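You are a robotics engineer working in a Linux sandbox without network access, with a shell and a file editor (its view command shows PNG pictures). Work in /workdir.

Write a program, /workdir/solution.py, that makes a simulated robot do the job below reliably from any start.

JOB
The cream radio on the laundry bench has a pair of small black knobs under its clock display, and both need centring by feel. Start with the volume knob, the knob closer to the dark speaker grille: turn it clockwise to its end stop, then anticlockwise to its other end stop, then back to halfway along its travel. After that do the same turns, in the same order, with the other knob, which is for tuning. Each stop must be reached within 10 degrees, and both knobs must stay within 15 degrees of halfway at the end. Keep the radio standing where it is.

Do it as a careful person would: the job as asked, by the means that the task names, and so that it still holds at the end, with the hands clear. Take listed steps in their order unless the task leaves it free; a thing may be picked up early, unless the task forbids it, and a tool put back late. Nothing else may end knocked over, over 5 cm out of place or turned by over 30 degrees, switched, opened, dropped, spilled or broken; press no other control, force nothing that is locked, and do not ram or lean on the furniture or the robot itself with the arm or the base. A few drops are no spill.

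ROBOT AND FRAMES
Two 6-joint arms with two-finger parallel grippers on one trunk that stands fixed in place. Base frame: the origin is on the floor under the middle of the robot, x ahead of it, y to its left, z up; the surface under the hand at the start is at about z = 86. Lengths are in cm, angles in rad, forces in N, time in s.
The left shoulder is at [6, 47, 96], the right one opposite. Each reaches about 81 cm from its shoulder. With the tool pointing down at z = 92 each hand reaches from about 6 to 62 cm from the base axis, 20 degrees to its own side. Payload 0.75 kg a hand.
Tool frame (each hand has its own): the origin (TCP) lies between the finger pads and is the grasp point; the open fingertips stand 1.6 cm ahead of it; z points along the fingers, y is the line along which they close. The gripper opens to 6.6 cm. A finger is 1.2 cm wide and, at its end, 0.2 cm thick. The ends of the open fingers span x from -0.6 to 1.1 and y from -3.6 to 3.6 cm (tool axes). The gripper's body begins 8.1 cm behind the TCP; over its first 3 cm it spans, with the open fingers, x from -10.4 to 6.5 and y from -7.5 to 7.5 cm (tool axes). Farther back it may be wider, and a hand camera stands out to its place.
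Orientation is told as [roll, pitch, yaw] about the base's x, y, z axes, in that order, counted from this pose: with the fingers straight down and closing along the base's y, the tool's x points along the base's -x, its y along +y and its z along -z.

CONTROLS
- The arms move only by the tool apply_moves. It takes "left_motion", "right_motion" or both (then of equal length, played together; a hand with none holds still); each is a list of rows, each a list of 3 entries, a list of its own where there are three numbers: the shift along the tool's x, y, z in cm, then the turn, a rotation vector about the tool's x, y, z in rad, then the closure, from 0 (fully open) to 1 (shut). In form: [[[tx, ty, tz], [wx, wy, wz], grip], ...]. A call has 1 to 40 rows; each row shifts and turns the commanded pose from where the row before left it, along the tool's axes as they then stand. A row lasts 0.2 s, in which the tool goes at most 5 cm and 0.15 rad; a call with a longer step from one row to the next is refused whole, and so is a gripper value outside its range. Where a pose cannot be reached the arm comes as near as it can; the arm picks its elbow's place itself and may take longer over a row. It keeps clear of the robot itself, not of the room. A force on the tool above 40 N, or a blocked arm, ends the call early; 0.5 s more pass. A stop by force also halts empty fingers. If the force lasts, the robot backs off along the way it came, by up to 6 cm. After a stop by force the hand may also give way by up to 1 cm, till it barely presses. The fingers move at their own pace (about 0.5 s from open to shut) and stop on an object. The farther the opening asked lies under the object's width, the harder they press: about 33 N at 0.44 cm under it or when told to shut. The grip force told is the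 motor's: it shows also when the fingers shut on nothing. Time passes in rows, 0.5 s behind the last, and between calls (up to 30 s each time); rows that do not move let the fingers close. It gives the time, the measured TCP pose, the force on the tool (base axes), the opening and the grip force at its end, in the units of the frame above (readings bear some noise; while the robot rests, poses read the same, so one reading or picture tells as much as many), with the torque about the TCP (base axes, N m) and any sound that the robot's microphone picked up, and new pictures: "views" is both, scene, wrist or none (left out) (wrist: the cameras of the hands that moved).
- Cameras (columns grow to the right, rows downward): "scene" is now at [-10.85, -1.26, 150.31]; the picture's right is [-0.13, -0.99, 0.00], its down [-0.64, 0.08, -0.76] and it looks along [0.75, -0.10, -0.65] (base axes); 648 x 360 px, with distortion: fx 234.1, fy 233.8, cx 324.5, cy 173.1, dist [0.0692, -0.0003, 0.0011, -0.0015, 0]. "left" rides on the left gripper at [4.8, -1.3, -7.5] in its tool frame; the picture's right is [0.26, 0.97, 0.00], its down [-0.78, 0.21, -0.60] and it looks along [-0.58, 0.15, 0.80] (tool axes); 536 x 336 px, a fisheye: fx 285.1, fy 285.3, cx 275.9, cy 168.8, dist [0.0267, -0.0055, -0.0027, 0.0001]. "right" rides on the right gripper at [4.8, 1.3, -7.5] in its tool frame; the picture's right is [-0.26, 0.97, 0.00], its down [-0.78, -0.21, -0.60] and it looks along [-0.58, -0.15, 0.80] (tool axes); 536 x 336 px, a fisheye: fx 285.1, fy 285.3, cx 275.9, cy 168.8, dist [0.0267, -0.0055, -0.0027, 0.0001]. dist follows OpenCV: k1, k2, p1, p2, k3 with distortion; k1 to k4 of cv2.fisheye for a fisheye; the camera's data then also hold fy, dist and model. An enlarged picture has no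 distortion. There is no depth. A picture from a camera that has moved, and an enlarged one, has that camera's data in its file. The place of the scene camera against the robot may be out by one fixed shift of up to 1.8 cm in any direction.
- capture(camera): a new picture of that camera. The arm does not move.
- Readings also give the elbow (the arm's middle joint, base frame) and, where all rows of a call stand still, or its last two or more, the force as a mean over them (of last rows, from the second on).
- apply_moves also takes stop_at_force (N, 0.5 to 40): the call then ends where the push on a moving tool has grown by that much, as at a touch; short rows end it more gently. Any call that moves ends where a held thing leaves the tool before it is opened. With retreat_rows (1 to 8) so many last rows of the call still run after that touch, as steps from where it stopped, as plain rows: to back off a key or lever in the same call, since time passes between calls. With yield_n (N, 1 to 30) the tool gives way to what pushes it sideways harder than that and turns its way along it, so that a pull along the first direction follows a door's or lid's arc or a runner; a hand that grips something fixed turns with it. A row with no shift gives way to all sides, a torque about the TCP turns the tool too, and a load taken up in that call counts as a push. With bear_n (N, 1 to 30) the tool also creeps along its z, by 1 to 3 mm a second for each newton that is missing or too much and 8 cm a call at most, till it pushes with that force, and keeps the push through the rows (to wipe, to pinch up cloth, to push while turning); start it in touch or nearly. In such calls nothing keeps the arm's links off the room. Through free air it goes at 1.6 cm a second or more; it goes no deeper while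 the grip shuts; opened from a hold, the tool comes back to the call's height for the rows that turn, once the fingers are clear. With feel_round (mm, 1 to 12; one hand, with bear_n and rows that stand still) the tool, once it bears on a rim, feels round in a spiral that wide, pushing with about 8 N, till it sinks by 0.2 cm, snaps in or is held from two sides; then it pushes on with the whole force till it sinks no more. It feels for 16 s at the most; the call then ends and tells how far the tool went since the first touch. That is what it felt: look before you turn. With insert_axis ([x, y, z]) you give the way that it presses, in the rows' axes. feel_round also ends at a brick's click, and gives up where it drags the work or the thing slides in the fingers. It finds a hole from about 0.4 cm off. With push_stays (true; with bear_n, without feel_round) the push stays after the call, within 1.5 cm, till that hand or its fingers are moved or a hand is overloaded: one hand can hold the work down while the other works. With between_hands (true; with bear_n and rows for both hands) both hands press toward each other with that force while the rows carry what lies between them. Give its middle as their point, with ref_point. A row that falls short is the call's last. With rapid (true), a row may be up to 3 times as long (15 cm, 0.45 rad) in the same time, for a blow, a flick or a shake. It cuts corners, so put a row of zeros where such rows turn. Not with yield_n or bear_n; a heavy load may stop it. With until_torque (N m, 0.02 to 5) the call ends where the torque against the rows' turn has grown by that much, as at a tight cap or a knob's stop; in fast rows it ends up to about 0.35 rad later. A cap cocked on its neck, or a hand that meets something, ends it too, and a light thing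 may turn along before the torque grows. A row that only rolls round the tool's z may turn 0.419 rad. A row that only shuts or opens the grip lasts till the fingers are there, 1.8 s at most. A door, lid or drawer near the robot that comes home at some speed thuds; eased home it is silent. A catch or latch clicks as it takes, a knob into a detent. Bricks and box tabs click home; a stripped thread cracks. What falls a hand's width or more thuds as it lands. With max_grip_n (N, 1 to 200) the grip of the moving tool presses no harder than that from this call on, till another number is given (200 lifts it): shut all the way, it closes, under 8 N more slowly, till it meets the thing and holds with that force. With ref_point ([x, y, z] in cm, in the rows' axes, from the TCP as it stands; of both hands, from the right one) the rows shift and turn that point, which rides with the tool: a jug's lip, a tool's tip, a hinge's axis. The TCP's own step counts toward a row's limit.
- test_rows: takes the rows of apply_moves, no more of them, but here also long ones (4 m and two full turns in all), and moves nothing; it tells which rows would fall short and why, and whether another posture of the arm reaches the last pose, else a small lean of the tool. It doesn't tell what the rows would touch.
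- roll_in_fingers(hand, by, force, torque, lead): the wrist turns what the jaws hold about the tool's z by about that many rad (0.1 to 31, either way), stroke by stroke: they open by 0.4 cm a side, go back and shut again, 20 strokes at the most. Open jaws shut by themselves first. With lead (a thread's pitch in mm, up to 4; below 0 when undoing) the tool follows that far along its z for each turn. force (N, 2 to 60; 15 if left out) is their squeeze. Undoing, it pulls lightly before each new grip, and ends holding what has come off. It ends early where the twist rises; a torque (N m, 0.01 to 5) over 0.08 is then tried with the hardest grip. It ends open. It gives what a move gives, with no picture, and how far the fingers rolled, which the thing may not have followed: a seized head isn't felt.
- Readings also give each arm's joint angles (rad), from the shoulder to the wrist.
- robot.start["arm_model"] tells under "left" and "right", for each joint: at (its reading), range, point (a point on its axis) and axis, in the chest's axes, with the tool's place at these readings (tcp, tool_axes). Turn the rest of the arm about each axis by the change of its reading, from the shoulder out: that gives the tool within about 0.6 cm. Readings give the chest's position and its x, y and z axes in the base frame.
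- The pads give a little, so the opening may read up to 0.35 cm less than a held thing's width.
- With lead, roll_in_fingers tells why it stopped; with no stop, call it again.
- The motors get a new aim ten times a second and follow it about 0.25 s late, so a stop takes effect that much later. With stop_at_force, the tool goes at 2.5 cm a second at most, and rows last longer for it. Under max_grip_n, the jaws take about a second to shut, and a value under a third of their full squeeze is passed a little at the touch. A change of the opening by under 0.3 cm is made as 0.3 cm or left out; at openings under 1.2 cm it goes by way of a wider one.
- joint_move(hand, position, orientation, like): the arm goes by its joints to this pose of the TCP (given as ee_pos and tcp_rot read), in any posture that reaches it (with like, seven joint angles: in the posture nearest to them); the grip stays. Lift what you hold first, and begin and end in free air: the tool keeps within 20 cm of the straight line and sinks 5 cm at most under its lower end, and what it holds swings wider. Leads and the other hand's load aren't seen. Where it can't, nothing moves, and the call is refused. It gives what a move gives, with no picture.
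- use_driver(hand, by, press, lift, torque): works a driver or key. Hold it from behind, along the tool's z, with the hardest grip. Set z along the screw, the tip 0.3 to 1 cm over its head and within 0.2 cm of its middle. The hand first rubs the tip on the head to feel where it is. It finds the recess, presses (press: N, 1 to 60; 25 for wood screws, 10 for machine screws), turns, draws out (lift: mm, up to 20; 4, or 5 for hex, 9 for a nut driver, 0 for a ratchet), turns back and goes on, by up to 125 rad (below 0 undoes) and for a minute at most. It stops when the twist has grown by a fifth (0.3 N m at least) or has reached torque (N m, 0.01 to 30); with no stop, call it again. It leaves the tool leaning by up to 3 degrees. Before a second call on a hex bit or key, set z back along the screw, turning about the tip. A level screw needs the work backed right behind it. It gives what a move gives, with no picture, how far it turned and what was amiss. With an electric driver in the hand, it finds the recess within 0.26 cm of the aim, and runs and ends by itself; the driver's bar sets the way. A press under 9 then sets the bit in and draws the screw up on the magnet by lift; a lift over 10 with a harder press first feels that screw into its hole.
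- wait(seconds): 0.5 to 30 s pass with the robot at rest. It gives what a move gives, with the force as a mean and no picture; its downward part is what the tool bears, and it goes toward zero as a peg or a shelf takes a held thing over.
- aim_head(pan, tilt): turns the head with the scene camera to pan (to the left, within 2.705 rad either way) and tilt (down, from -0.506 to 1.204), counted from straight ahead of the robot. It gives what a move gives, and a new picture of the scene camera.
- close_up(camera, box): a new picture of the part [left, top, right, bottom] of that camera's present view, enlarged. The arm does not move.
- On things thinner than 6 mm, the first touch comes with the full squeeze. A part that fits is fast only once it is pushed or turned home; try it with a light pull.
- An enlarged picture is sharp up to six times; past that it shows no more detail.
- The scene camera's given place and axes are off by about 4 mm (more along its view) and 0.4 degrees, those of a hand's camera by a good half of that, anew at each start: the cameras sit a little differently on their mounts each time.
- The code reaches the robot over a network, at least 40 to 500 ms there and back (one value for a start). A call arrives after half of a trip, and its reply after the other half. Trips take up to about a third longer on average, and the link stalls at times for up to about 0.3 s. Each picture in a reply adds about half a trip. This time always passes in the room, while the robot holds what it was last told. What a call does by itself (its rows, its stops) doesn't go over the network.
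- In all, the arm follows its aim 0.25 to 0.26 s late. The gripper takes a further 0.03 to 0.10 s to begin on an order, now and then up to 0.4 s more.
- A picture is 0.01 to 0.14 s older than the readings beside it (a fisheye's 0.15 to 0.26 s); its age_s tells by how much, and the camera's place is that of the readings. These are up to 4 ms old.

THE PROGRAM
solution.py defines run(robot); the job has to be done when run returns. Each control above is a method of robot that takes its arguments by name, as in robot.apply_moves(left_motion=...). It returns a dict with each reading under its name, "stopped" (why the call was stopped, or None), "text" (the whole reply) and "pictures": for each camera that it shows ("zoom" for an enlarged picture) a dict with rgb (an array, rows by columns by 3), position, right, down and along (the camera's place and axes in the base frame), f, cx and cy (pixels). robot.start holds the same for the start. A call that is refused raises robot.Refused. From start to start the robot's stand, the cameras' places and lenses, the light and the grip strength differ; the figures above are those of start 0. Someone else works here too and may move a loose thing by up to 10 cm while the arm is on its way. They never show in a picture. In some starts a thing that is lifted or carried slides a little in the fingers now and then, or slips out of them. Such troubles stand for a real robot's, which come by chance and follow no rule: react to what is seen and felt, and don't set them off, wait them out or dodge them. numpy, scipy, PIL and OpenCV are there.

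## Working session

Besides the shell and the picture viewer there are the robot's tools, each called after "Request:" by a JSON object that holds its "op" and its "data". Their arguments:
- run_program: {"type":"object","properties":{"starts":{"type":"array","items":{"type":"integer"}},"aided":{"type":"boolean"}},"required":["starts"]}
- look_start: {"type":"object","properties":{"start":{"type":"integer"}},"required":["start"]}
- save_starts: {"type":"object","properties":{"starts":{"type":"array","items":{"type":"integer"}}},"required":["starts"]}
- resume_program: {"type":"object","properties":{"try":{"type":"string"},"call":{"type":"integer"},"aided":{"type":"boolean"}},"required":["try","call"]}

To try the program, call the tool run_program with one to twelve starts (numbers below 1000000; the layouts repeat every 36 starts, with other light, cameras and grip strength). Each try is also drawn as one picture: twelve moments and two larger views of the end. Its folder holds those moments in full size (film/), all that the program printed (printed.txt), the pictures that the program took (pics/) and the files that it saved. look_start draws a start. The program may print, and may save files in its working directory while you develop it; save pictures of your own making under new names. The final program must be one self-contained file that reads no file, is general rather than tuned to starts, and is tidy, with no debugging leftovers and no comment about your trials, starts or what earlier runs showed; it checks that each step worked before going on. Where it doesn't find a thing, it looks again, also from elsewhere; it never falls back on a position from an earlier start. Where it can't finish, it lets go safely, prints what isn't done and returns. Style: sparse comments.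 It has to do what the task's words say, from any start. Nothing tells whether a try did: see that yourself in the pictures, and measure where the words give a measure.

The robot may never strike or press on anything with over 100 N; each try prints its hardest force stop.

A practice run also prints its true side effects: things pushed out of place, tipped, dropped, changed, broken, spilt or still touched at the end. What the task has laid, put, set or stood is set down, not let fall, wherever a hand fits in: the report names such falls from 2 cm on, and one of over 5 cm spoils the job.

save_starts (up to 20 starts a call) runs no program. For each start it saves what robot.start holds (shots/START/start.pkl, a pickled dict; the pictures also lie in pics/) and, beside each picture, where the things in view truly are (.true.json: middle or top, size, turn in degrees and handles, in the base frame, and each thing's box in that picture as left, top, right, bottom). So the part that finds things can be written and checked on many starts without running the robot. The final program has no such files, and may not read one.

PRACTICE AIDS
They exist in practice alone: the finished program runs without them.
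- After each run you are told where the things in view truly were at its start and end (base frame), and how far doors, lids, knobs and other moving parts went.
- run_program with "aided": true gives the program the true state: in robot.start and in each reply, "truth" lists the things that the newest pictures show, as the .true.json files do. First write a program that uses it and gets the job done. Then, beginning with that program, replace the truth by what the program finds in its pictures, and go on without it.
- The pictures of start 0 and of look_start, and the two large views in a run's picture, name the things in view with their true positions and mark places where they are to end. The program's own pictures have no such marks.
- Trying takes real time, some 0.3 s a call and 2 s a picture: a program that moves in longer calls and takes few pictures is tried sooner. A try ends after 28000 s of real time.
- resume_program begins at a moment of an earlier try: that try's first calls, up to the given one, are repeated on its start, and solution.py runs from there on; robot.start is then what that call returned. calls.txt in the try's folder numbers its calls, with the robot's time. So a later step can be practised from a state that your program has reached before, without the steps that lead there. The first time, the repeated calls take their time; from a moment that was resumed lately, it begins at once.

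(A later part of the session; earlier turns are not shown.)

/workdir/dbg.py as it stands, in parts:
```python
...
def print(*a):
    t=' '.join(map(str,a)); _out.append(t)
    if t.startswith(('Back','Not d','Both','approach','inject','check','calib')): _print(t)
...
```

```bash
cd /workdir && python3 - <<'EOF'
import json,glob,os,pickle
first=True
for s in sorted(map(int,os.listdir('shots'))):
    f = glob.glob(f'shots/{s}/**/*scene*.true.json', recursive=True)
    d = json.load(open(f[0]))
    things = d if isinstance(d,list) else d.get('things', d)
    if first: print([t for t in things if 'radio' in t.get('name','')]); first=False
    out=[]
    for t in things:
        n = t.get('name','')
        if 'radio' in n:
            out.append([v for k,v in t.items() if k not in ('name',) and 'box' not in k and 'size' not in k][:3])
    st = pickle.load(open(f'shots/{s}/start.pkl','rb'))
    print(s, str(out)[:170], st['left_ee_pos'], st['right_ee_pos'])
EOF
```

```text
[{'name': 'radio volume knob', 'centre': [40.0, -4.7, 91.6], 'handles': [[39.8, -4.7, 91.6]], 'moves': 'turns', 'axis': [1.0, 0.01, 0.0], 'pivot': [40.8, -4.7, 91.6], 'now': 20.0, 'shut_open': [0.0, 270.0], 'box': [311, 205, 320, 214]}, {'name': 'radio tuning knob', 'centre': [40.0, -9.4, 91.6], 'handles': [[39.9, -9.4, 91.6]], 'moves': 'turns', 'axis': [1.0, 0.01, 0.0], 'pivot': [40.9, -9.4, 91.6], 'now': 90.0, 'shut_open': [0.0, 270.0], 'box': [325, 204, 334, 212]}, {'name': 'radio', 'centre': [45.1, 0.5, 95.6], 'size': [26.0, 8.6, 19.2], 'yaw': -90.0, 'tilt': 0, 'foot_top_z': [86.0, 105.2], 'handles': [[45.1, 0.5, 104.4]], 'box': [255, 167, 338, 222]}]
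0 [[[40.0, -4.7, 91.6], [[39.8, -4.7, 91.6]], 'turns'], [[40.0, -9.4, 91.6], [[39.9, -9.4, 91.6]], 'turns'], [[45.1, 0.5, 95.6], -90.0, 0]] [28.48, 5.42, 105.16] [28.86, -20.54, 113.06]
1 [[[40.0, 5.3, 91.6], [[39.8, 5.3, 91.6]], 'turns'], [[40.0, 0.6, 91.6], [[39.9, 0.6, 91.6]], 'turns'], [[45.1, 10.5, 95.6], -90.0, 0]] [30.34, 18.38, 112.18] [33.64, -10.99, 104.67]
2 [[[40.0, 0.3, 91.6], [[39.8, 0.3, 91.6]], 'turns'], [[40.0, -4.4, 91.6], [[39.9, -4.4, 91.6]], 'turns'], [[45.1, 5.5, 95.6], -90.0, 0]] [33.2, 12.28, 102.08] [30.62, -17.94, 112.1]
3 [[[40.0, -4.7, 91.6], [[39.8, -4.7, 91.6]], 'turns'], [[40.0, -9.4, 91.6], [[39.9, -9.4, 91.6]], 'turns'], [[45.1, 0.5, 95.6], -90.0, 0]] [34.81, 6.7, 102.03] [34.41, -23.8, 108.05]
4 [[[40.0, 5.3, 91.6], [[39.8, 5.3, 91.6]], 'turns'], [[40.0, 0.6, 91.6], [[39.9, 0.6, 91.6]], 'turns'], [[45.1, 10.5, 95.6], -90.0, 0]] [32.73, 13.49, 104.53] [34.43, -8.21, 102.11]
5 [[[40.0, 0.3, 91.6], [[39.8, 0.3, 91.6]], 'turns'], [[40.0, -4.4, 91.6], [[39.9, -4.4, 91.6]], 'turns'], [[45.1, 5.5, 95.6], -90.0, 0]] [34.21, 9.19, 102.14] [32.7, -13.62, 102.13]
6 [[[40.0, -4.7, 91.6], [[39.8, -4.7, 91.6]], 'turns'], [[40.0, -9.4, 91.6], [[39.9, -9.4, 91.6]], 'turns'], [[45.1, 0.5, 95.6], -90.0, 0]] [34.86, 6.15, 102.02] [29.17, -20.1, 111.39]
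7 [[[40.0, 5.3, 91.6], [[39.8, 5.3, 91.6]], 'turns'], [[40.0, 0.6, 91.6], [[39.9, 0.6, 91.6]], 'turns'], [[45.1, 10.5, 95.6], -90.0, 0]] [37.41, 18.73, 102.2] [33.9, -10.26, 102.07]
8 [[[40.0, 0.3, 91.6], [[39.8, 0.3, 91.6]], 'turns'], [[40.0, -4.4, 91.6], [[39.9, -4.4, 91.6]], 'turns'], [[45.1, 5.5, 95.6], -90.0, 0]] [33.8, 10.58, 102.02] [35.68, -21.81, 102.24]
9 [[[40.0, -4.7, 91.6], [[39.8, -4.7, 91.6]], 'turns'], [[40.0, -9.4, 91.6], [[39.9, -9.4, 91.6]], 'turns'], [[45.1, 0.5, 95.6], -90.0, 0]] [33.83, 10.43, 102.1] [31.11, -16.92, 108.71]
10 [[[40.0, 5.3, 91.6], [[39.8, 5.3, 91.6]], 'turns'], [[40.0, 0.6, 91.6], [[39.9, 0.6, 91.6]], 'turns'], [[45.1, 10.5, 95.6], -90.0, 0]] [36.11, 21.09, 102.18] [32.46, -14.16, 102.16]
11 [[[40.0, 0.3, 91.6], [[39.8, 0.3, 91.6]], 'turns'], [[40.0, -4.4, 91.6], [[39.9, -4.4, 91.6]], 'turns'], [[45.1, 5.5, 95.6], -90.0, 0]] [32.0, 15.26, 105.8] [26.26, -12.31, 108.64]
12 [[[40.0, 5.3, 91.6], [[39.8, 5.3, 91.6]], 'turns'], [[40.0, 0.6, 91.6], [[39.9, 0.6, 91.6]], 'turns'], [[45.1, 10.5, 95.6], -90.0, 0]] [26.64, 11.52, 109.5] [33.59, -11.14, 102.07]
13 [[[40.0, 0.3, 91.6], [[39.8, 0.3, 91.6]], 'turns'], [[40.0, -4.4, 91.6], [[39.9, -4.4, 91.6]], 'turns'], [[45.1, 5.5, 95.6], -90.0, 0]] [27.51, 9.04, 105.25] [33.14, -12.51, 105.31]
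14 [[[40.0, 5.3, 91.6], [[39.8, 5.3, 91.6]], 'turns'], [[40.0, 0.6, 91.6], [[39.9, 0.6, 91.6]], 'turns'], [[45.1, 10.5, 95.6], -90.0, 0]] [30.39, 18.29, 108.68] [27.89, -8.04, 109.55]
15 [[[40.0, 0.3, 91.6], [[39.8, 0.3, 91.6]], 'turns'], [[40.0, -4.4, 91.6], [[39.9, -4.4, 91.6]], 'turns'], [[45.1, 5.5, 95.6], -90.0, 0]] [27.16, 10.24, 108.6] [32.12, -14.93, 102.21]
16 [[[40.0, 5.3, 91.6], [[39.8, 5.3, 91.6]], 'turns'], [[40.0, 0.6, 91.6], [[39.9, 0.6, 91.6]], 'turns'], [[45.1, 10.5, 95.6], -90.0, 0]] [32.46, 14.2, 105.11] [27.14, -10.21, 108.49]
17 [[[40.0, 0.3, 91.6], [[39.8, 0.3, 91.6]], 'turns'], [[40.0, -4.4, 91.6], [[39.9, -4.4, 91.6]], 'turns'], [[45.1, 5.5, 95.6], -90.0, 0]] [26.79, 11.0, 108.3] [33.0, -12.86, 102.11]
18 [[[40.0, 5.3, 91.6], [[39.8, 5.3, 91.6]], 'turns'], [[40.0, 0.6, 91.6], [[39.9, 0.6, 91.6]], 'turns'], [[45.1, 10.5, 95.6], -90.0, 0]] [31.17, 16.87, 111.57] [33.71, -10.7, 102.13]
19 [[[40.0, 0.3, 91.6], [[39.8, 0.3, 91.6]], 'turns'], [[40.0, -4.4, 91.6], [[39.9, -4.4, 91.6]], 'turns'], [[45.1, 5.5, 95.6], -90.0, 0]] [34.07, 9.72, 102.11] [31.43, -16.33, 106.21]
20 [[[40.0, 5.3, 91.6], [[39.8, 5.3, 91.6]], 'turns'], [[40.0, 0.6, 91.6], [[39.9, 0.6, 91.6]], 'turns'], [[45.1, 10.5, 95.6], -90.0, 0]] [37.37, 18.85, 102.17] [27.92, -7.9, 107.83]
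21 [[[40.0, 0.3, 91.6], [[39.8, 0.3, 91.6]], 'turns'], [[40.0, -4.4, 91.6], [[39.9, -4.4, 91.6]], 'turns'], [[45.1, 5.5, 95.6], -90.0, 0]] [26.24, 12.52, 108.8] [32.14, -14.84, 102.18]
22 [[[40.0, 5.3, 91.6], [[39.8, 5.3, 91.6]], 'turns'], [[40.0, 0.6, 91.6], [[39.9, 0.6, 91.6]], 'turns'], [[45.1, 10.5, 95.6], -90.0, 0]] [30.42, 18.24, 107.89] [33.65, -10.89, 102.12]
23 [[[40.0, 0.3, 91.6], [[39.8, 0.3, 91.6]], 'turns'], [[40.0, -4.4, 91.6], [[39.9, -4.4, 91.6]], 'turns'], [[45.1, 5.5, 95.6], -90.0, 0]] [33.46, 11.58, 102.13] [33.05, -12.68, 102.12]
24 [[[40.0, 5.3, 91.6], [[39.8, 5.3, 91.6]], 'turns'], [[40.0, 0.6, 91.6], [[39.9, 0.6, 91.6]], 'turns'], [[45.1, 10.5, 95.6], -90.0, 0]] [30.43, 18.17, 112.85] [33.13, -12.35, 102.17]
25 [[[40.0, 0.3, 91.6], [[39.8, 0.3, 91.6]], 'turns'], [[40.0, -4.4, 91.6], [[39.9, -4.4, 91.6]], 'turns'], [[45.1, 5.5, 95.6], -90.0, 0]] [27.58, 8.98, 108.34] [36.67, -20.16, 102.18]
26 [[[40.0, 0.3, 91.6], [[39.8, 0.3, 91.6]], 'turns'], [[40.0, -4.4, 91.6], [[39.9, -4.4, 91.6]], 'turns'], [[45.1, 5.5, 95.6], -90.0, 0]] [26.15, 12.61, 107.57] [26.12, -12.54, 110.0]
27 [[[40.0, 0.3, 91.6], [[39.8, 0.3, 91.6]], 'turns'], [[40.0, -4.4, 91.6], [[39.9, -4.4, 91.6]], 'turns'], [[45.1, 5.5, 95.6], -90.0, 0]] [32.04, 15.11, 102.19] [36.07, -21.2, 102.24]
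28 [[[40.0, 0.3, 91.6], [[39.8, 0.3, 91.6]], 'turns'], [[40.0, -4.4, 91.6], [[39.9, -4.4, 91.6]], 'turns'], [[45.1, 5.5, 95.6], -90.0, 0]] [33.25, 12.21, 102.12] [30.6, -17.89, 112.44]
29 [[[40.0, 0.3, 91.6], [[39.8, 0.3, 91.6]], 'turns'], [[40.0, -4.4, 91.6], [[39.9, -4.4, 91.6]], 'turns'], [[45.1, 5.5, 95.6], -90.0, 0]] [27.85, 8.13, 105.97] [36.03, -21.25, 102.25]
30 [[[40.0, 0.3, 91.6], [[39.8, 0.3, 91.6]], 'turns'], [[40.0, -4.4, 91.6], [[39.9, -4.4, 91.6]], 'turns'], [[45.1, 5.5, 95.6], -90.0, 0]] [26.61, 11.61, 108.29] [30.82, -17.48, 109.58]
31 [[[40.0, 0.3, 91.6], [[39.8, 0.3, 91.6]], 'turns'], [[40.0, -4.4, 91.6], [[39.9, -4.4, 91.6]], 'turns'], [[45.1, 5.5, 95.6], -90.0, 0]] [32.28, 14.5, 102.18] [33.15, -12.43, 105.17]
32 [[[40.0, 0.3, 91.6], [[39.8, 0.3, 91.6]], 'turns'], [[40.0, -4.4, 91.6], [[39.9, -4.4, 91.6]], 'turns'], [[45.1, 5.5, 95.6], -90.0, 0]] [27.89, 8.15, 109.34] [32.27, -14.6, 102.18]
33 [[[40.0, 0.3, 91.6], [[39.8, 0.3, 91.6]], 'turns'], [[40.0, -4.4, 91.6], [[39.9, -4.4, 91.6]], 'turns'], [[45.1, 5.5, 95.6], -90.0, 0]] [33.04, 12.85, 102.2] [32.14, -14.91, 102.22]
34 [[[40.0, 0.3, 91.6], [[39.8, 0.3, 91.6]], 'turns'], [[40.0, -4.4, 91.6], [[39.9, -4.4, 91.6]], 'turns'], [[45.1, 5.5, 95.6], -90.0, 0]] [26.92, 10.99, 108.4] [32.91, -13.0, 102.13]
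35 [[[40.0, 0.3, 91.6], [[39.8, 0.3, 91.6]], 'turns'], [[40.0, -4.4, 91.6], [[39.9, -4.4, 91.6]], 'turns'], [[45.1, 5.5, 95.6], -90.0, 0]] [34.31, 8.99, 102.08] [26.17, -12.57, 107.84]
```

Request:
{"op": "run_program", "data": {"starts": [108,109,111,112,114,115,117,118,120,122,128,113]}}

```text
start 108: the program ran to its end; ended at 460 s after 171 calls; force stops 0; side effects: none; picture: runs/013_start108/film.png
truly, at the start (base frame, cm): radio volume knob middle [40.0, -4.7, 91.6], turned to 20.0 degrees (shut 0.0, open 270.0); radio tuning knob middle [40.0, -9.4, 91.6], turned to 90.0 degrees (shut 0.0, open 270.0); radio middle [45.1, 0.5, 95.6], turned -90.0 degrees; stud press lever middle [55.3, -13.0, 116.9], turned to -0.0 degrees (shut 0.0, open 32.0); stud press ram middle [64.4, -13.0, 97.6], slid to -0.0 (shut 0.0, open 3.1); white napkin middle [66.5, 23.9, 88.2], its own corners [[52.2, 38.4, 88.3], [52.1, 10.3, 88.3], [80.3, 9.9, 88.3], [80.4, 38.0, 88.3]], 100% lying open; pressing board middle [66.5, 24.0, 87.1], turned -90.0 degrees; yellow bib middle [56.9, -36.9, 86.1], its own corners [[49.1, -48.0, 86.1], [64.2, -48.0, 86.1], [64.6, -26.3, 86.1], [48.9, -26.2, 86.1]], 100% lying open; ultrasonic cleaner time button middle [65.8, -32.5, 97.8], slid to -0.0 (shut 0.0, open 0.2)
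truly, at the end (base frame, cm): radio volume knob middle [39.8, -5.4, 91.6], turned to 134.2 degrees (shut 0.0, open 270.0); radio tuning knob middle [40.0, -10.1, 91.6], turned to 130.9 degrees (shut 0.0, open 270.0); stud press lever middle [55.3, -13.0, 116.9], turned to -0.0 degrees (shut 0.0, open 32.0); radio middle [44.8, -0.1, 95.6], turned -88.0 degrees; yellow bib middle [56.9, -36.9, 86.1], its own corners [[49.1, -48.0, 86.1], [64.2, -48.0, 86.1], [64.6, -26.3, 86.1], [48.9, -26.2, 86.1]], 100% lying open; ultrasonic cleaner time button middle [65.8, -32.5, 97.8], slid to -0.0 (shut 0.0, open 0.2)
truly, parts that move: radio volume knob turns from 0 (shut) to 270 (open) degrees: 20 at the start, -0 to 270 on the way, 134.2 at the end; radio tuning knob turns from 0 (shut) to 270 (open) degrees: 90 at the start, -0 to 270 on the way, 130.9 at the end; stud press lever turns from 0 (shut) to 32 (open) degrees: -0 at the start, -0 to -0 on the way, -0 at the end; stud press ram slides from 0 (shut) to 31 (open) mm: -0 at the start, -0 to -0 on the way, -0 at the end; ultrasonic cleaner time button slides from 0 (shut) to 2 (open) mm: -0 at the start, -0 to -0 on the way, -0 at the end
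Both knobs are centred.

start 109: the program ran to its end; ended at 546 s after 167 calls; force stops 0; side effects: none; picture: runs/013_start109/film.png
truly, at the start (base frame, cm): radio volume knob middle [40.0, 5.3, 91.6], turned to 20.0 degrees (shut 0.0, open 270.0); radio tuning knob middle [40.0, 0.6, 91.6], turned to 90.0 degrees (shut 0.0, open 270.0); radio middle [45.1, 10.5, 95.6], turned -90.0 degrees; stud press lever middle [55.3, -3.0, 116.9], turned to -0.0 degrees (shut 0.0, open 32.0); stud press ram middle [64.4, -3.0, 97.6], slid to -0.0 (shut 0.0, open 3.1); yellow bib middle [56.9, -26.9, 86.1], its own corners [[49.1, -38.0, 86.1], [64.2, -38.0, 86.1], [64.6, -16.3, 86.1], [48.9, -16.2, 86.1]], 100% lying open; ultrasonic cleaner time button middle [65.8, -22.5, 97.8], slid to -0.0 (shut 0.0, open 0.2); silver bangle middle [54.4, -43.5, 86.3], turned 0.0 degrees; ultrasonic cleaner middle [71.6, -30.0, 91.8], turned -90.0 degrees; white napkin middle [66.5, 33.9, 88.2], its own corners [[52.2, 48.4, 88.3], [52.1, 20.3, 88.3], [80.3, 19.9, 88.3], [80.4, 48.0, 88.3]], 100% lying open; ultrasonic cleaner lid middle [73.4, -30.0, 98.1], turned to -0.0 degrees (shut 0.0, open 100.0); pressing board middle [66.5, 34.0, 87.1], turned -90.0 degrees
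truly, at the end (base frame, cm): radio volume knob middle [39.7, 5.1, 91.6], turned to 134.1 degrees (shut 0.0, open 270.0); radio tuning knob middle [39.7, 0.4, 91.6], turned to 133.5 degrees (shut 0.0, open 270.0); radio middle [44.8, 10.3, 95.6], turned -90.0 degrees; stud press lever middle [55.3, -3.0, 116.9], turned to -0.0 degrees (shut 0.0, open 32.0); yellow bib middle [56.9, -26.9, 86.1], its own corners [[49.1, -38.0, 86.1], [64.2, -38.0, 86.1], [64.6, -16.3, 86.1], [48.9, -16.2, 86.1]], 100% lying open; silver bangle middle [54.4, -43.5, 86.3], turned 0.0 degrees
truly, parts that move: radio volume knob turns from 0 (shut) to 270 (open) degrees: 20 at the start, -0 to 270 on the way, 134.1 at the end; radio tuning knob turns from 0 (shut) to 270 (open) degrees: 90 at the start, -0 to 270 on the way, 133.5 at the end; stud press lever turns from 0 (shut) to 32 (open) degrees: -0 at the start, -0 to -0 on the way, -0 at the end; stud press ram slides from 0 (shut) to 31 (open) mm: -0 at the start, -0 to -0 on the way, -0 at the end; ultrasonic cleaner time button slides from 0 (shut) to 2 (open) mm: -0 at the start, -0 to -0 on the way, -0 at the end; ultrasonic cleaner lid turns from 0 (shut) to 100 (open) degrees: -0 at the start, -0 to -0 on the way, -0 at the end
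Both knobs are centred.

start 111: the program ran to its end; ended at 539 s after 168 calls; force stops 0; side effects: none; picture: runs/013_start111/film.png
truly, at the start (base frame, cm): radio volume knob middle [40.0, -4.7, 91.6], turned to 20.0 degrees (shut 0.0, open 270.0); radio tuning knob middle [40.0, -9.4, 91.6], turned to 90.0 degrees (shut 0.0, open 270.0); radio middle [45.1, 0.5, 95.6], turned -90.0 degrees; stud press lever middle [55.3, -13.0, 116.9], turned to -0.0 degrees (shut 0.0, open 32.0); stud press ram middle [64.4, -13.0, 97.6], slid to -0.0 (shut 0.0, open 3.1); yellow bib middle [56.9, -36.9, 86.1], its own corners [[49.1, -48.0, 86.1], [64.2, -48.0, 86.1], [64.6, -26.3, 86.1], [48.9, -26.2, 86.1]], 100% lying open; ultrasonic cleaner time button middle [65.8, -32.5, 97.8], slid to -0.0 (shut 0.0, open 0.2)
truly, at the end (base frame, cm): radio volume knob middle [39.9, -4.9, 91.6], turned to 133.0 degrees (shut 0.0, open 270.0); radio tuning knob middle [40.0, -9.5, 91.6], turned to 132.0 degrees (shut 0.0, open 270.0); stud press lever middle [55.3, -13.0, 116.9], turned to -0.0 degrees (shut 0.0, open 32.0); radio middle [45.0, 0.4, 95.6], turned -89.0 degrees; yellow bib middle [56.9, -36.9, 86.1], its own corners [[49.1, -48.0, 86.1], [64.2, -48.0, 86.1], [64.6, -26.3, 86.1], [48.9, -26.2, 86.1]], 100% lying open; ultrasonic cleaner time button middle [65.8, -32.5, 97.8], slid to -0.0 (shut 0.0, open 0.2)
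truly, parts that move: radio volume knob turns from 0 (shut) to 270 (open) degrees: 20 at the start, -0 to 270 on the way, 133 at the end; radio tuning knob turns from 0 (shut) to 270 (open) degrees: 90 at the start, 0 to 270 on the way, 132 at the end; stud press lever turns from 0 (shut) to 32 (open) degrees: -0 at the start, -0 to -0 on the way, -0 at the end; stud press ram slides from 0 (shut) to 31 (open) mm: -0 at the start, -0 to -0 on the way, -0 at the end; ultrasonic cleaner time button slides from 0 (shut) to 2 (open) mm: -0 at the start, -0 to -0 on the way, -0 at the end
Both knobs are centred.

start 112: the program ran to its end; ended at 475 s after 173 calls; force stops 0; side effects: none; picture: runs/013_start112/film.png
truly, at the start (base frame, cm): radio volume knob middle [40.0, 5.3, 91.6], turned to 20.0 degrees (shut 0.0, open 270.0); radio tuning knob middle [40.0, 0.6, 91.6], turned to 90.0 degrees (shut 0.0, open 270.0); radio middle [45.1, 10.5, 95.6], turned -90.0 degrees; stud press lever middle [55.3, -3.0, 116.9], turned to -0.0 degrees (shut 0.0, open 32.0); stud press ram middle [64.4, -3.0, 97.6], slid to -0.0 (shut 0.0, open 3.1); yellow bib middle [56.9, -26.9, 86.1], its own corners [[49.1, -38.0, 86.1], [64.2, -38.0, 86.1], [64.6, -16.3, 86.1], [48.9, -16.2, 86.1]], 100% lying open; ultrasonic cleaner time button middle [65.8, -22.5, 97.8], slid to -0.0 (shut 0.0, open 0.2); white napkin middle [66.5, 33.9, 88.2], its own corners [[52.2, 48.4, 88.3], [52.1, 20.3, 88.3], [80.3, 19.9, 88.3], [80.4, 48.0, 88.3]], 100% lying open; pressing board middle [66.5, 34.0, 87.1], turned -90.0 degrees
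truly, at the end (base frame, cm): radio volume knob middle [39.5, 5.1, 91.6], turned to 134.1 degrees (shut 0.0, open 270.0); radio tuning knob middle [39.4, 0.5, 91.6], turned to 135.1 degrees (shut 0.0, open 270.0); radio middle [44.7, 10.3, 95.6], turned -91.0 degrees; stud press lever middle [55.3, -3.0, 116.9], turned to -0.0 degrees (shut 0.0, open 32.0); yellow bib middle [56.9, -26.9, 86.1], its own corners [[49.1, -38.0, 86.1], [64.2, -38.0, 86.1], [64.6, -16.3, 86.1], [48.9, -16.2, 86.1]], 100% lying open; silver bangle middle [54.4, -43.5, 86.3], turned 0.0 degrees
truly, parts that move: radio volume knob turns from 0 (shut) to 270 (open) degrees: 20 at the start, -0 to 270 on the way, 134.1 at the end; radio tuning knob turns from 0 (shut) to 270 (open) degrees: 90 at the start, -0 to 270 on the way, 135.1 at the end; stud press lever turns from 0 (shut) to 32 (open) degrees: -0 at the start, -0 to -0 on the way, -0 at the end; stud press ram slides from 0 (shut) to 31 (open) mm: -0 at the start, -0 to -0 on the way, -0 at the end; ultrasonic cleaner time button slides from 0 (shut) to 2 (open) mm: -0 at the start, -0 to -0 on the way, -0 at the end
Both knobs are centred.

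start 114: the program ran to its end; ended at 540 s after 172 calls; force stops 0; side effects: none; picture: runs/013_start114/film.png
truly, at the start (base frame, cm): radio volume knob middle [40.0, -4.7, 91.6], turned to 20.0 degrees (shut 0.0, open 270.0); radio tuning knob middle [40.0, -9.4, 91.6], turned to 90.0 degrees (shut 0.0, open 270.0); radio middle [45.1, 0.5, 95.6], turned -90.0 degrees; stud press lever middle [55.3, -13.0, 116.9], turned to -0.0 degrees (shut 0.0, open 32.0); white napkin middle [66.5, 23.9, 88.2], its own corners [[52.2, 38.4, 88.3], [52.1, 10.3, 88.3], [80.3, 9.9, 88.3], [80.4, 38.0, 88.3]], 100% lying open; stud press ram middle [64.4, -13.0, 97.6], slid to -0.0 (shut 0.0, open 3.1); pressing board middle [66.5, 24.0, 87.1], turned -90.0 degrees; ultrasonic cleaner time button middle [65.8, -32.5, 97.8], slid to -0.0 (shut 0.0, open 0.2); yellow bib middle [56.9, -36.9, 86.1], its own corners [[49.1, -48.0, 86.1], [64.2, -48.0, 86.1], [64.6, -26.3, 86.1], [48.9, -26.2, 86.1]], 100% lying open
truly, at the end (base frame, cm): radio volume knob middle [39.9, -4.8, 91.6], turned to 134.1 degrees (shut 0.0, open 270.0); radio tuning knob middle [39.9, -9.5, 91.6], turned to 133.9 degrees (shut 0.0, open 270.0); stud press lever middle [55.3, -13.0, 116.9], turned to -0.0 degrees (shut 0.0, open 32.0); radio middle [45.0, 0.4, 95.6], turned -90.0 degrees; yellow bib middle [56.9, -36.9, 86.1], its own corners [[49.1, -48.0, 86.1], [64.2, -48.0, 86.1], [64.6, -26.3, 86.1], [48.9, -26.2, 86.1]], 100% lying open
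truly, parts that move: radio volume knob turns from 0 (shut) to 270 (open) degrees: 20 at the start, -0 to 270 on the way, 134.1 at the end; radio tuning knob turns from 0 (shut) to 270 (open) degrees: 90 at the start, -0 to 270 on the way, 133.9 at the end; stud press lever turns from 0 (shut) to 32 (open) degrees: -0 at the start, -0 to -0 on the way, -0 at the end; stud press ram slides from 0 (shut) to 31 (open) mm: -0 at the start, -0 to -0 on the way, -0 at the end; ultrasonic cleaner time button slides from 0 (shut) to 2 (open) mm: -0 at the start, -0 to -0 on the way, -0 at the end
Both knobs are centred.

start 115: the program ran to its end; ended at 478 s after 168 calls; force stops 0; side effects: none; picture: runs/013_start115/film.png
truly, at the start (base frame, cm): radio volume knob middle [40.0, 5.3, 91.6], turned to 20.0 degrees (shut 0.0, open 270.0); radio tuning knob middle [40.0, 0.6, 91.6], turned to 90.0 degrees (shut 0.0, open 270.0); radio middle [45.1, 10.5, 95.6], turned -90.0 degrees; stud press lever middle [55.3, -3.0, 116.9], turned to -0.0 degrees (shut 0.0, open 32.0); white napkin middle [66.5, 33.9, 88.2], its own corners [[52.2, 48.4, 88.3], [52.1, 20.3, 88.3], [80.3, 19.9, 88.3], [80.4, 48.0, 88.3]], 100% lying open; pressing board middle [66.5, 34.0, 87.1], turned -90.0 degrees; stud press ram middle [64.4, -3.0, 97.6], slid to -0.0 (shut 0.0, open 3.1); yellow bib middle [56.9, -26.9, 86.1], its own corners [[49.1, -38.0, 86.1], [64.2, -38.0, 86.1], [64.6, -16.3, 86.1], [48.9, -16.2, 86.1]], 100% lying open; ultrasonic cleaner time button middle [65.8, -22.5, 97.8], slid to -0.0 (shut 0.0, open 0.2)
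truly, at the end (base frame, cm): radio volume knob middle [39.8, 5.3, 91.6], turned to 133.9 degrees (shut 0.0, open 270.0); radio tuning knob middle [39.7, 0.6, 91.6], turned to 134.2 degrees (shut 0.0, open 270.0); radio middle [44.9, 10.4, 95.6], turned -90.0 degrees; stud press lever middle [55.3, -3.0, 116.9], turned to -0.0 degrees (shut 0.0, open 32.0); yellow bib middle [56.9, -26.9, 86.1], its own corners [[49.1, -38.0, 86.1], [64.2, -38.0, 86.1], [64.6, -16.3, 86.1], [48.9, -16.2, 86.1]], 100% lying open; silver bangle middle [54.4, -43.5, 86.3], turned 0.0 degrees
truly, parts that move: radio volume knob turns from 0 (shut) to 270 (open) degrees: 20 at the start, 0.1 to 270 on the way, 133.9 at the end; radio tuning knob turns from 0 (shut) to 270 (open) degrees: 90 at the start, -0 to 270 on the way, 134.2 at the end; stud press lever turns from 0 (shut) to 32 (open) degrees: -0 at the start, -0 to -0 on the way, -0 at the end; stud press ram slides from 0 (shut) to 31 (open) mm: -0 at the start, -0 to -0 on the way, -0 at the end; ultrasonic cleaner time button slides from 0 (shut) to 2 (open) mm: -0 at the start, -0 to -0 on the way, -0 at the end
Both knobs are centred.

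start 117: the program ran to its end; ended at 505 s after 178 calls; force stops 0; side effects: none; picture: runs/013_start117/film.png
truly, at the start (base frame, cm): radio volume knob middle [40.0, -4.7, 91.6], turned to 20.0 degrees (shut 0.0, open 270.0); radio tuning knob middle [40.0, -9.4, 91.6], turned to 90.0 degrees (shut 0.0, open 270.0); radio middle [45.1, 0.5, 95.6], turned -90.0 degrees; stud press lever middle [55.3, -13.0, 116.9], turned to -0.0 degrees (shut 0.0, open 32.0); ultrasonic cleaner time button middle [65.8, -32.5, 97.8], slid to -0.0 (shut 0.0, open 0.2); yellow bib middle [56.9, -36.9, 86.1], its own corners [[49.1, -48.0, 86.1], [64.2, -48.0, 86.1], [64.6, -26.3, 86.1], [48.9, -26.2, 86.1]], 100% lying open; stud press ram middle [64.4, -13.0, 97.6], slid to -0.0 (shut 0.0, open 3.1); ultrasonic cleaner start button middle [65.9, -47.5, 97.8], slid to -0.0 (shut 0.0, open 0.2); silver bangle middle [54.4, -53.5, 86.3], turned 0.0 degrees
truly, at the end (base frame, cm): radio volume knob middle [39.8, -5.2, 91.6], turned to 134.5 degrees (shut 0.0, open 270.0); radio tuning knob middle [39.9, -9.9, 91.6], turned to 133.5 degrees (shut 0.0, open 270.0); stud press lever middle [55.3, -13.0, 116.9], turned to -0.0 degrees (shut 0.0, open 32.0); radio middle [44.8, 0.1, 95.6], turned -88.0 degrees; yellow bib middle [56.9, -36.9, 86.1], its own corners [[49.1, -48.0, 86.1], [64.2, -48.0, 86.1], [64.6, -26.3, 86.1], [48.9, -26.2, 86.1]], 100% lying open; ultrasonic cleaner time button middle [65.8, -32.5, 97.8], slid to -0.0 (shut 0.0, open 0.2); stud press ram middle [64.4, -13.0, 97.6], slid to -0.0 (shut 0.0, open 3.1)
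truly, parts that move: radio volume knob turns from 0 (shut) to 270 (open) degrees: 20 at the start, -0 to 269.8 on the way, 134.5 at the end; radio tuning knob turns from 0 (shut) to 270 (open) degrees: 90 at the start, 0 to 270 on the way, 133.5 at the end; stud press lever turns from 0 (shut) to 32 (open) degrees: -0 at the start, -0 to -0 on the way, -0 at the end; ultrasonic cleaner time button slides from 0 (shut) to 2 (open) mm: -0 at the start, -0 to -0 on the way, -0 at the end; stud press ram slides from 0 (shut) to 31 (open) mm: -0 at the start, -0 to -0 on the way, -0 at the end; ultrasonic cleaner start button slides from 0 (shut) to 2 (open) mm: -0 at the start, -0 to -0 on the way, -0 at the end
Both knobs are centred.

start 118: the program ran to its end; ended at 533 s after 174 calls; force stops 0; side effects: none; picture: runs/013_start118/film.png
truly, at the start (base frame, cm): radio volume knob middle [40.0, 5.3, 91.6], turned to 20.0 degrees (shut 0.0, open 270.0); radio tuning knob middle [40.0, 0.6, 91.6], turned to 90.0 degrees (shut 0.0, open 270.0); radio middle [45.1, 10.5, 95.6], turned -90.0 degrees; stud press lever middle [55.3, -3.0, 116.9], turned to -0.0 degrees (shut 0.0, open 32.0); stud press ram middle [64.4, -3.0, 97.6], slid to -0.0 (shut 0.0, open 3.1); white napkin middle [66.5, 33.9, 88.2], its own corners [[52.2, 48.4, 88.3], [52.1, 20.3, 88.3], [80.3, 19.9, 88.3], [80.4, 48.0, 88.3]], 100% lying open; yellow bib middle [56.9, -26.9, 86.1], its own corners [[49.1, -38.0, 86.1], [64.2, -38.0, 86.1], [64.6, -16.3, 86.1], [48.9, -16.2, 86.1]], 100% lying open; pressing board middle [66.5, 34.0, 87.1], turned -90.0 degrees; ultrasonic cleaner time button middle [65.8, -22.5, 97.8], slid to -0.0 (shut 0.0, open 0.2)
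truly, at the end (base frame, cm): radio volume knob middle [39.7, 5.2, 91.6], turned to 133.4 degrees (shut 0.0, open 270.0); radio tuning knob middle [39.7, 0.5, 91.6], turned to 133.9 degrees (shut 0.0, open 270.0); radio middle [44.9, 10.4, 95.6], turned -90.0 degrees; stud press lever middle [55.3, -3.0, 116.9], turned to -0.0 degrees (shut 0.0, open 32.0); yellow bib middle [56.9, -26.9, 86.1], its own corners [[49.1, -38.0, 86.1], [64.2, -38.0, 86.1], [64.6, -16.3, 86.1], [48.9, -16.2, 86.1]], 100% lying open; silver bangle middle [54.4, -43.5, 86.3], turned 0.0 degrees
truly, parts that move: radio volume knob turns from 0 (shut) to 270 (open) degrees: 20 at the start, -0 to 270 on the way, 133.4 at the end; radio tuning knob turns from 0 (shut) to 270 (open) degrees: 90 at the start, -0 to 270 on the way, 133.9 at the end; stud press lever turns from 0 (shut) to 32 (open) degrees: -0 at the start, -0 to -0 on the way, -0 at the end; stud press ram slides from 0 (shut) to 31 (open) mm: -0 at the start, -0 to -0 on the way, -0 at the end; ultrasonic cleaner time button slides from 0 (shut) to 2 (open) mm: -0 at the start, -0 to -0 on the way, -0 at the end
Both knobs are centred.

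start 120: the program ran to its end; ended at 489 s after 168 calls; force stops 0; side effects: none; picture: runs/013_start120/film.png
truly, at the start (base frame, cm): radio volume knob middle [40.0, 5.3, 91.6], turned to 20.0 degrees (shut 0.0, open 270.0); radio tuning knob middle [40.0, 0.6, 91.6], turned to 90.0 degrees (shut 0.0, open 270.0); radio middle [45.1, 10.5, 95.6], turned -90.0 degrees; stud press lever middle [55.3, -3.0, 116.9], turned to -0.0 degrees (shut 0.0, open 32.0); stud press ram middle [64.4, -3.0, 97.6], slid to -0.0 (shut 0.0, open 3.1); yellow bib middle [56.9, -26.9, 86.1], its own corners [[49.1, -38.0, 86.1], [64.2, -38.0, 86.1], [64.6, -16.3, 86.1], [48.9, -16.2, 86.1]], 100% lying open; white napkin middle [66.5, 33.9, 88.2], its own corners [[52.2, 48.4, 88.3], [52.1, 20.3, 88.3], [80.3, 19.9, 88.3], [80.4, 48.0, 88.3]], 100% lying open; pressing board middle [66.5, 34.0, 87.1], turned -90.0 degrees; ultrasonic cleaner time button middle [65.8, -22.5, 97.8], slid to -0.0 (shut 0.0, open 0.2)
truly, at the end (base frame, cm): radio volume knob middle [39.5, 5.1, 91.6], turned to 133.6 degrees (shut 0.0, open 270.0); radio tuning knob middle [39.4, 0.4, 91.6], turned to 134.9 degrees (shut 0.0, open 270.0); radio middle [44.7, 10.3, 95.6], turned -90.0 degrees; stud press lever middle [55.3, -3.0, 116.9], turned to -0.0 degrees (shut 0.0, open 32.0); yellow bib middle [56.9, -26.9, 86.1], its own corners [[49.1, -38.0, 86.1], [64.2, -38.0, 86.1], [64.6, -16.3, 86.1], [48.9, -16.2, 86.1]], 100% lying open; silver bangle middle [54.4, -43.5, 86.3], turned 0.0 degrees
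truly, parts that move: radio volume knob turns from 0 (shut) to 270 (open) degrees: 20 at the start, -0 to 270 on the way, 133.6 at the end; radio tuning knob turns from 0 (shut) to 270 (open) degrees: 90 at the start, 0 to 270 on the way, 134.9 at the end; stud press lever turns from 0 (shut) to 32 (open) degrees: -0 at the start, -0 to -0 on the way, -0 at the end; stud press ram slides from 0 (shut) to 31 (open) mm: -0 at the start, -0 to -0 on the way, -0 at the end; ultrasonic cleaner time button slides from 0 (shut) to 2 (open) mm: -0 at the start, -0 to -0 on the way, -0 at the end
Both knobs are centred.

start 122: the program ran to its end; ended at 479 s after 167 calls; force stops 0; side effects: none; picture: runs/013_start122/film.png
truly, at the start (base frame, cm): radio volume knob middle [40.0, 5.3, 91.6], turned to 20.0 degrees (shut 0.0, open 270.0); radio tuning knob middle [40.0, 0.6, 91.6], turned to 90.0 degrees (shut 0.0, open 270.0); radio middle [45.1, 10.5, 95.6], turned -90.0 degrees; stud press lever middle [55.3, -3.0, 116.9], turned to -0.0 degrees (shut 0.0, open 32.0); stud press ram middle [64.4, -3.0, 97.6], slid to -0.0 (shut 0.0, open 3.1); yellow bib middle [56.9, -26.9, 86.1], its own corners [[49.1, -38.0, 86.1], [64.2, -38.0, 86.1], [64.6, -16.3, 86.1], [48.9, -16.2, 86.1]], 100% lying open; ultrasonic cleaner time button middle [65.8, -22.5, 97.8], slid to -0.0 (shut 0.0, open 0.2); silver bangle middle [54.4, -43.5, 86.3], turned 0.0 degrees; ultrasonic cleaner start button middle [65.9, -37.5, 97.8], slid to -0.0 (shut 0.0, open 0.2); white napkin middle [66.5, 33.9, 88.2], its own corners [[52.2, 48.4, 88.3], [52.1, 20.3, 88.3], [80.3, 19.9, 88.3], [80.4, 48.0, 88.3]], 100% lying open; ultrasonic cleaner middle [71.6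, -30.0, 91.8], turned -90.0 degrees; pressing board middle [66.5, 34.0, 87.1], turned -90.0 degrees; ultrasonic cleaner lid middle [73.4, -30.0, 98.1], turned to -0.0 degrees (shut 0.0, open 100.0)
truly, at the end (base frame, cm): radio volume knob middle [39.8, 5.0, 91.6], turned to 133.4 degrees (shut 0.0, open 270.0); radio tuning knob middle [39.9, 0.3, 91.6], turned to 134.9 degrees (shut 0.0, open 270.0); radio middle [44.9, 10.2, 95.6], turned -89.0 degrees; stud press lever middle [55.3, -3.0, 116.9], turned to -0.0 degrees (shut 0.0, open 32.0); yellow bib middle [56.9, -26.9, 86.1], its own corners [[49.1, -38.0, 86.1], [64.2, -38.0, 86.1], [64.6, -16.3, 86.1], [48.9, -16.2, 86.1]], 100% lying open; silver bangle middle [54.4, -43.5, 86.3], turned 0.0 degrees
truly, parts that move: radio volume knob turns from 0 (shut) to 270 (open) degrees: 20 at the start, -0 to 270 on the way, 133.4 at the end; radio tuning knob turns from 0 (shut) to 270 (open) degrees: 90 at the start, 0 to 270 on the way, 134.9 at the end; stud press lever turns from 0 (shut) to 32 (open) degrees: -0 at the start, -0 to -0 on the way, -0 at the end; stud press ram slides from 0 (shut) to 31 (open) mm: -0 at the start, -0 to -0 on the way, -0 at the end; ultrasonic cleaner time button slides from 0 (shut) to 2 (open) mm: -0 at the start, -0 to -0 on the way, -0 at the end; ultrasonic cleaner start button slides from 0 (shut) to 2 (open) mm: -0 at the start, -0 to -0 on the way, -0 at the end; ultrasonic cleaner lid turns from 0 (shut) to 100 (open) degrees: -0 at the start, -0 to -0 on the way, -0 at the end
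Both knobs are centred.

start 128: the program ran to its end; ended at 479 s after 170 calls; force stops 0; side effects: none; picture: runs/013_start128/film.png
truly, at the start (base frame, cm): radio volume knob middle [40.0, 5.3, 91.6], turned to 20.0 degrees (shut 0.0, open 270.0); radio tuning knob middle [40.0, 0.6, 91.6], turned to 90.0 degrees (shut 0.0, open 270.0); radio middle [45.1, 10.5, 95.6], turned -90.0 degrees; stud press lever middle [55.3, -3.0, 116.9], turned to -0.0 degrees (shut 0.0, open 32.0); stud press ram middle [64.4, -3.0, 97.6], slid to -0.0 (shut 0.0, open 3.1); yellow bib middle [56.9, -26.9, 86.1], its own corners [[49.1, -38.0, 86.1], [64.2, -38.0, 86.1], [64.6, -16.3, 86.1], [48.9, -16.2, 86.1]], 100% lying open; ultrasonic cleaner time button middle [65.8, -22.5, 97.8], slid to -0.0 (shut 0.0, open 0.2); white napkin middle [66.5, 33.9, 88.2], its own corners [[52.2, 48.4, 88.3], [52.1, 20.3, 88.3], [80.3, 19.9, 88.3], [80.4, 48.0, 88.3]], 100% lying open; pressing board middle [66.5, 34.0, 87.1], turned -90.0 degrees; silver bangle middle [54.4, -43.5, 86.3], turned 0.0 degrees; ultrasonic cleaner start button middle [65.9, -37.5, 97.8], slid to -0.0 (shut 0.0, open 0.2); ultrasonic cleaner middle [71.6, -30.0, 91.8], turned -90.0 degrees; ultrasonic cleaner lid middle [73.4, -30.0, 98.1], turned to -0.0 degrees (shut 0.0, open 100.0)
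truly, at the end (base frame, cm): radio volume knob middle [39.8, 5.1, 91.6], turned to 132.1 degrees (shut 0.0, open 270.0); radio tuning knob middle [39.8, 0.4, 91.6], turned to 133.2 degrees (shut 0.0, open 270.0); radio middle [44.9, 10.3, 95.6], turned -90.0 degrees; stud press lever middle [55.3, -3.0, 116.9], turned to -0.0 degrees (shut 0.0, open 32.0); yellow bib middle [56.9, -26.9, 86.1], its own corners [[49.1, -38.0, 86.1], [64.2, -38.0, 86.1], [64.6, -16.3, 86.1], [48.9, -16.2, 86.1]], 100% lying open; silver bangle middle [54.4, -43.5, 86.3], turned 0.0 degrees
truly, parts that move: radio volume knob turns from 0 (shut) to 270 (open) degrees: 20 at the start, -0 to 270 on the way, 132.1 at the end; radio tuning knob turns from 0 (shut) to 270 (open) degrees: 90 at the start, -0 to 270 on the way, 133.2 at the end; stud press lever turns from 0 (shut) to 32 (open) degrees: -0 at the start, -0 to -0 on the way, -0 at the end; stud press ram slides from 0 (shut) to 31 (open) mm: -0 at the start, -0 to -0 on the way, -0 at the end; ultrasonic cleaner time button slides from 0 (shut) to 2 (open) mm: -0 at the start, -0 to -0 on the way, -0 at the end; ultrasonic cleaner start button slides from 0 (shut) to 2 (open) mm: -0 at the start, -0 to -0 on the way, -0 at the end; ultrasonic cleaner lid turns from 0 (shut) to 100 (open) degrees: -0 at the start, -0 to -0 on the way, -0 at the end
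Both knobs are centred.

start 113: the program ran to its end; ended at 511 s after 170 calls; force stops 0; side effects: none; picture: runs/013_start113/film.png
truly, at the start (base frame, cm): radio volume knob middle [40.0, 0.3, 91.6], turned to 20.0 degrees (shut 0.0, open 270.0); radio tuning knob middle [40.0, -4.4, 91.6], turned to 90.0 degrees (shut 0.0, open 270.0); radio middle [45.1, 5.5, 95.6], turned -90.0 degrees; stud press lever middle [55.3, -8.0, 116.9], turned to -0.0 degrees (shut 0.0, open 32.0); stud press ram middle [64.4, -8.0, 97.6], slid to -0.0 (shut 0.0, open 3.1); yellow bib middle [56.9, -31.9, 86.1], its own corners [[49.1, -43.0, 86.1], [64.2, -43.0, 86.1], [64.6, -21.3, 86.1], [48.9, -21.2, 86.1]], 100% lying open; ultrasonic cleaner time button middle [65.8, -27.5, 97.8], slid to -0.0 (shut 0.0, open 0.2); silver bangle middle [54.4, -48.5, 86.3], turned 0.0 degrees
truly, at the end (base frame, cm): radio volume knob middle [39.9, 0.1, 91.6], turned to 134.1 degrees (shut 0.0, open 270.0); radio tuning knob middle [40.0, -4.6, 91.6], turned to 134.5 degrees (shut 0.0, open 270.0); radio middle [45.0, 5.4, 95.6], turned -89.0 degrees; stud press lever middle [55.3, -8.0, 116.9], turned to -0.0 degrees (shut 0.0, open 32.0); yellow bib middle [56.9, -31.9, 86.1], its own corners [[49.1, -43.0, 86.1], [64.2, -43.0, 86.1], [64.6, -21.3, 86.1], [48.9, -21.2, 86.1]], 100% lying open
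truly, parts that move: radio volume knob turns from 0 (shut) to 270 (open) degrees: 20 at the start, -0 to 270 on the way, 134.1 at the end; radio tuning knob turns from 0 (shut) to 270 (open) degrees: 90 at the start, -0 to 270 on the way, 134.5 at the end; stud press lever turns from 0 (shut) to 32 (open) degrees: -0 at the start, -0 to -0 on the way, -0 at the end; stud press ram slides from 0 (shut) to 31 (open) mm: -0 at the start, -0 to -0 on the way, -0 at the end; ultrasonic cleaner time button slides from 0 (shut) to 2 (open) mm: -0 at the start, -0 to -0 on the way, -0 at the end
Both knobs are centred.
```

```bash
cd /workdir && cmp core.py solution.py && echo same && grep -nE "open\(|pickle|truth|imwrite|np\.load|json" solution.py; cat runs/01[23]_start*/printed.txt | sort | uniq -c; ls runs/013_start109/pics | head -12; ls runs/013_start109/pics | wc -l; cat mont.py
```

```text
same
     18 Both knobs are centred.
000_left.json
000_left.png
000_right.json
000_right.png
000_scene.json
000_scene.png
004_scene.json
004_scene.png
005_zoom.json
005_zoom.png
006_left.json
006_left.png
192
import sys, cv2, numpy as np
def mont(files,out,cols=3,h=None):
    ims=[cv2.imread(f) for f in files]
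    if h: ims=[cv2.resize(i,(int(i.shape[1]*h/i.shape[0]),h),interpolation=cv2.INTER_AREA if i.shape[0]>h else cv2.INTER_CUBIC) for i in ims]
    H=max(i.shape[0] for i in ims); W=max(i.shape[1] for i in ims)
    n=(len(ims)+cols-1)//cols
    M=np.zeros((n*H,cols*W,3),np.uint8)
    for k,(i,f) in enumerate(zip(ims,files)):
        i=i.copy(); cv2.putText(i,f.split('/')[-1][:-4],(4,16),0,0.5,(0,255,255),1)
        M[k//cols*H:k//cols*H+i.shape[0],k%cols*W:k%cols*W+i.shape[1]]=i
    cv2.imwrite(out,M)
if __name__=='__main__':
    mont(sys.argv[3:],'pics/m.png',int(sys.argv[1]),int(sys.argv[2]) or None)
```

View /workdir/runs/013_start109/film.png

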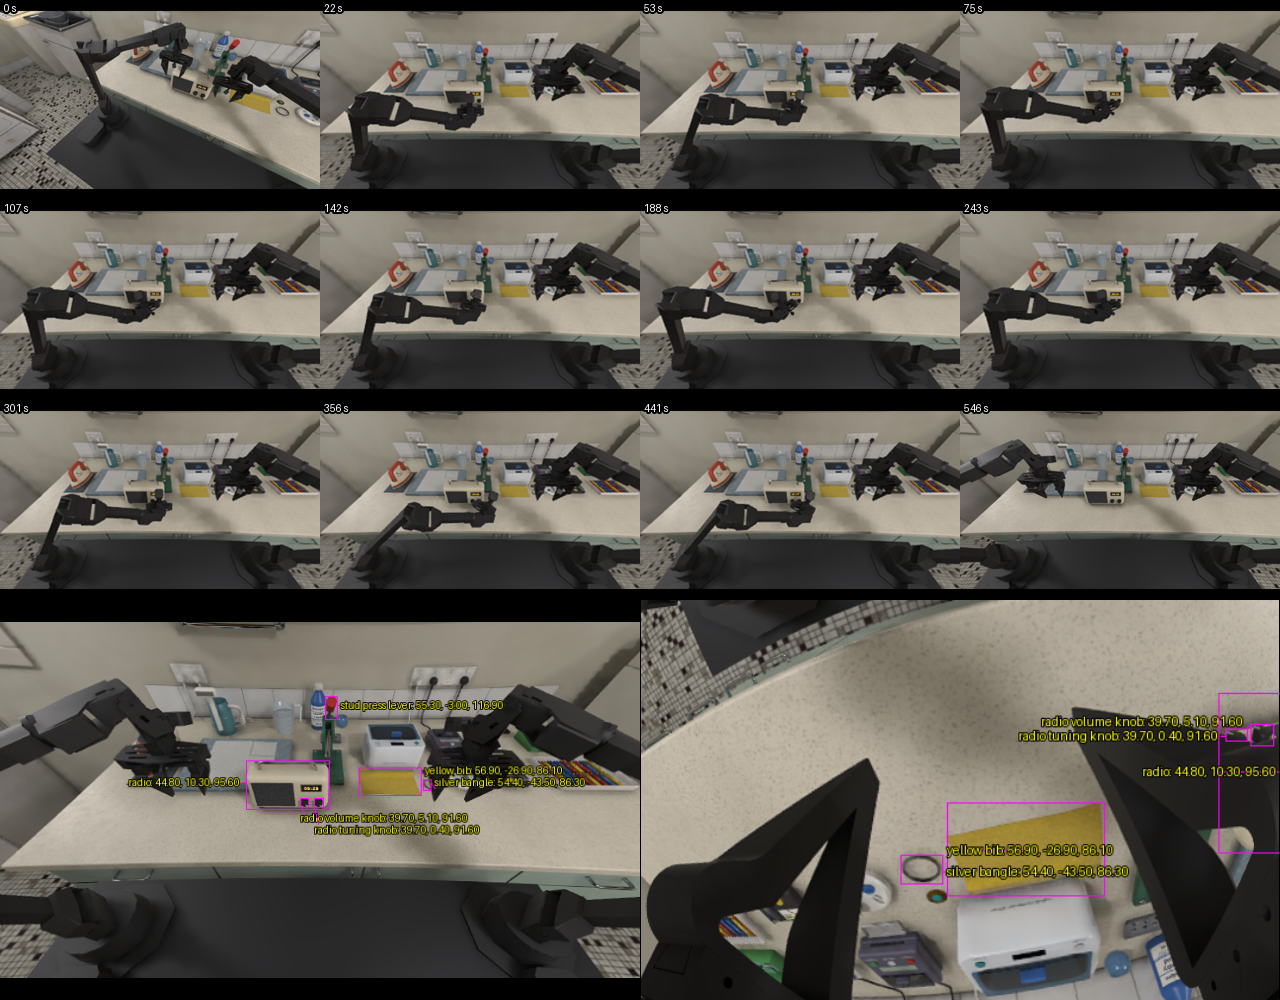

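```bash
cd /workdir && F=$(ls runs/013_start109/pics/*_left.png | awk 'NR>8 && (NR-9)%3==0' | head -30) && python3 - $F <<'EOF'
import sys, cv2, numpy as np
tiles=[]
for f in sys.argv[1:]:
    i=cv2.imread(f)[40:290,110:440]
    i=(255*(i/255.)**0.7).astype(np.uint8)
    i=cv2.resize(i,(264,200),interpolation=cv2.INTER_AREA)
    cv2.putText(i,f.split('/')[-1][:3],(4,16),0,0.5,(0,0,255),1)
    tiles.append(i)
while len(tiles)%6: tiles.append(np.zeros_like(tiles[0]))
cv2.imwrite('pics/order109.png',np.vstack([np.hstack(tiles[k:k+6]) for k in range(0,len(tiles),6)]))
EOF
```

```text
(no output)
```

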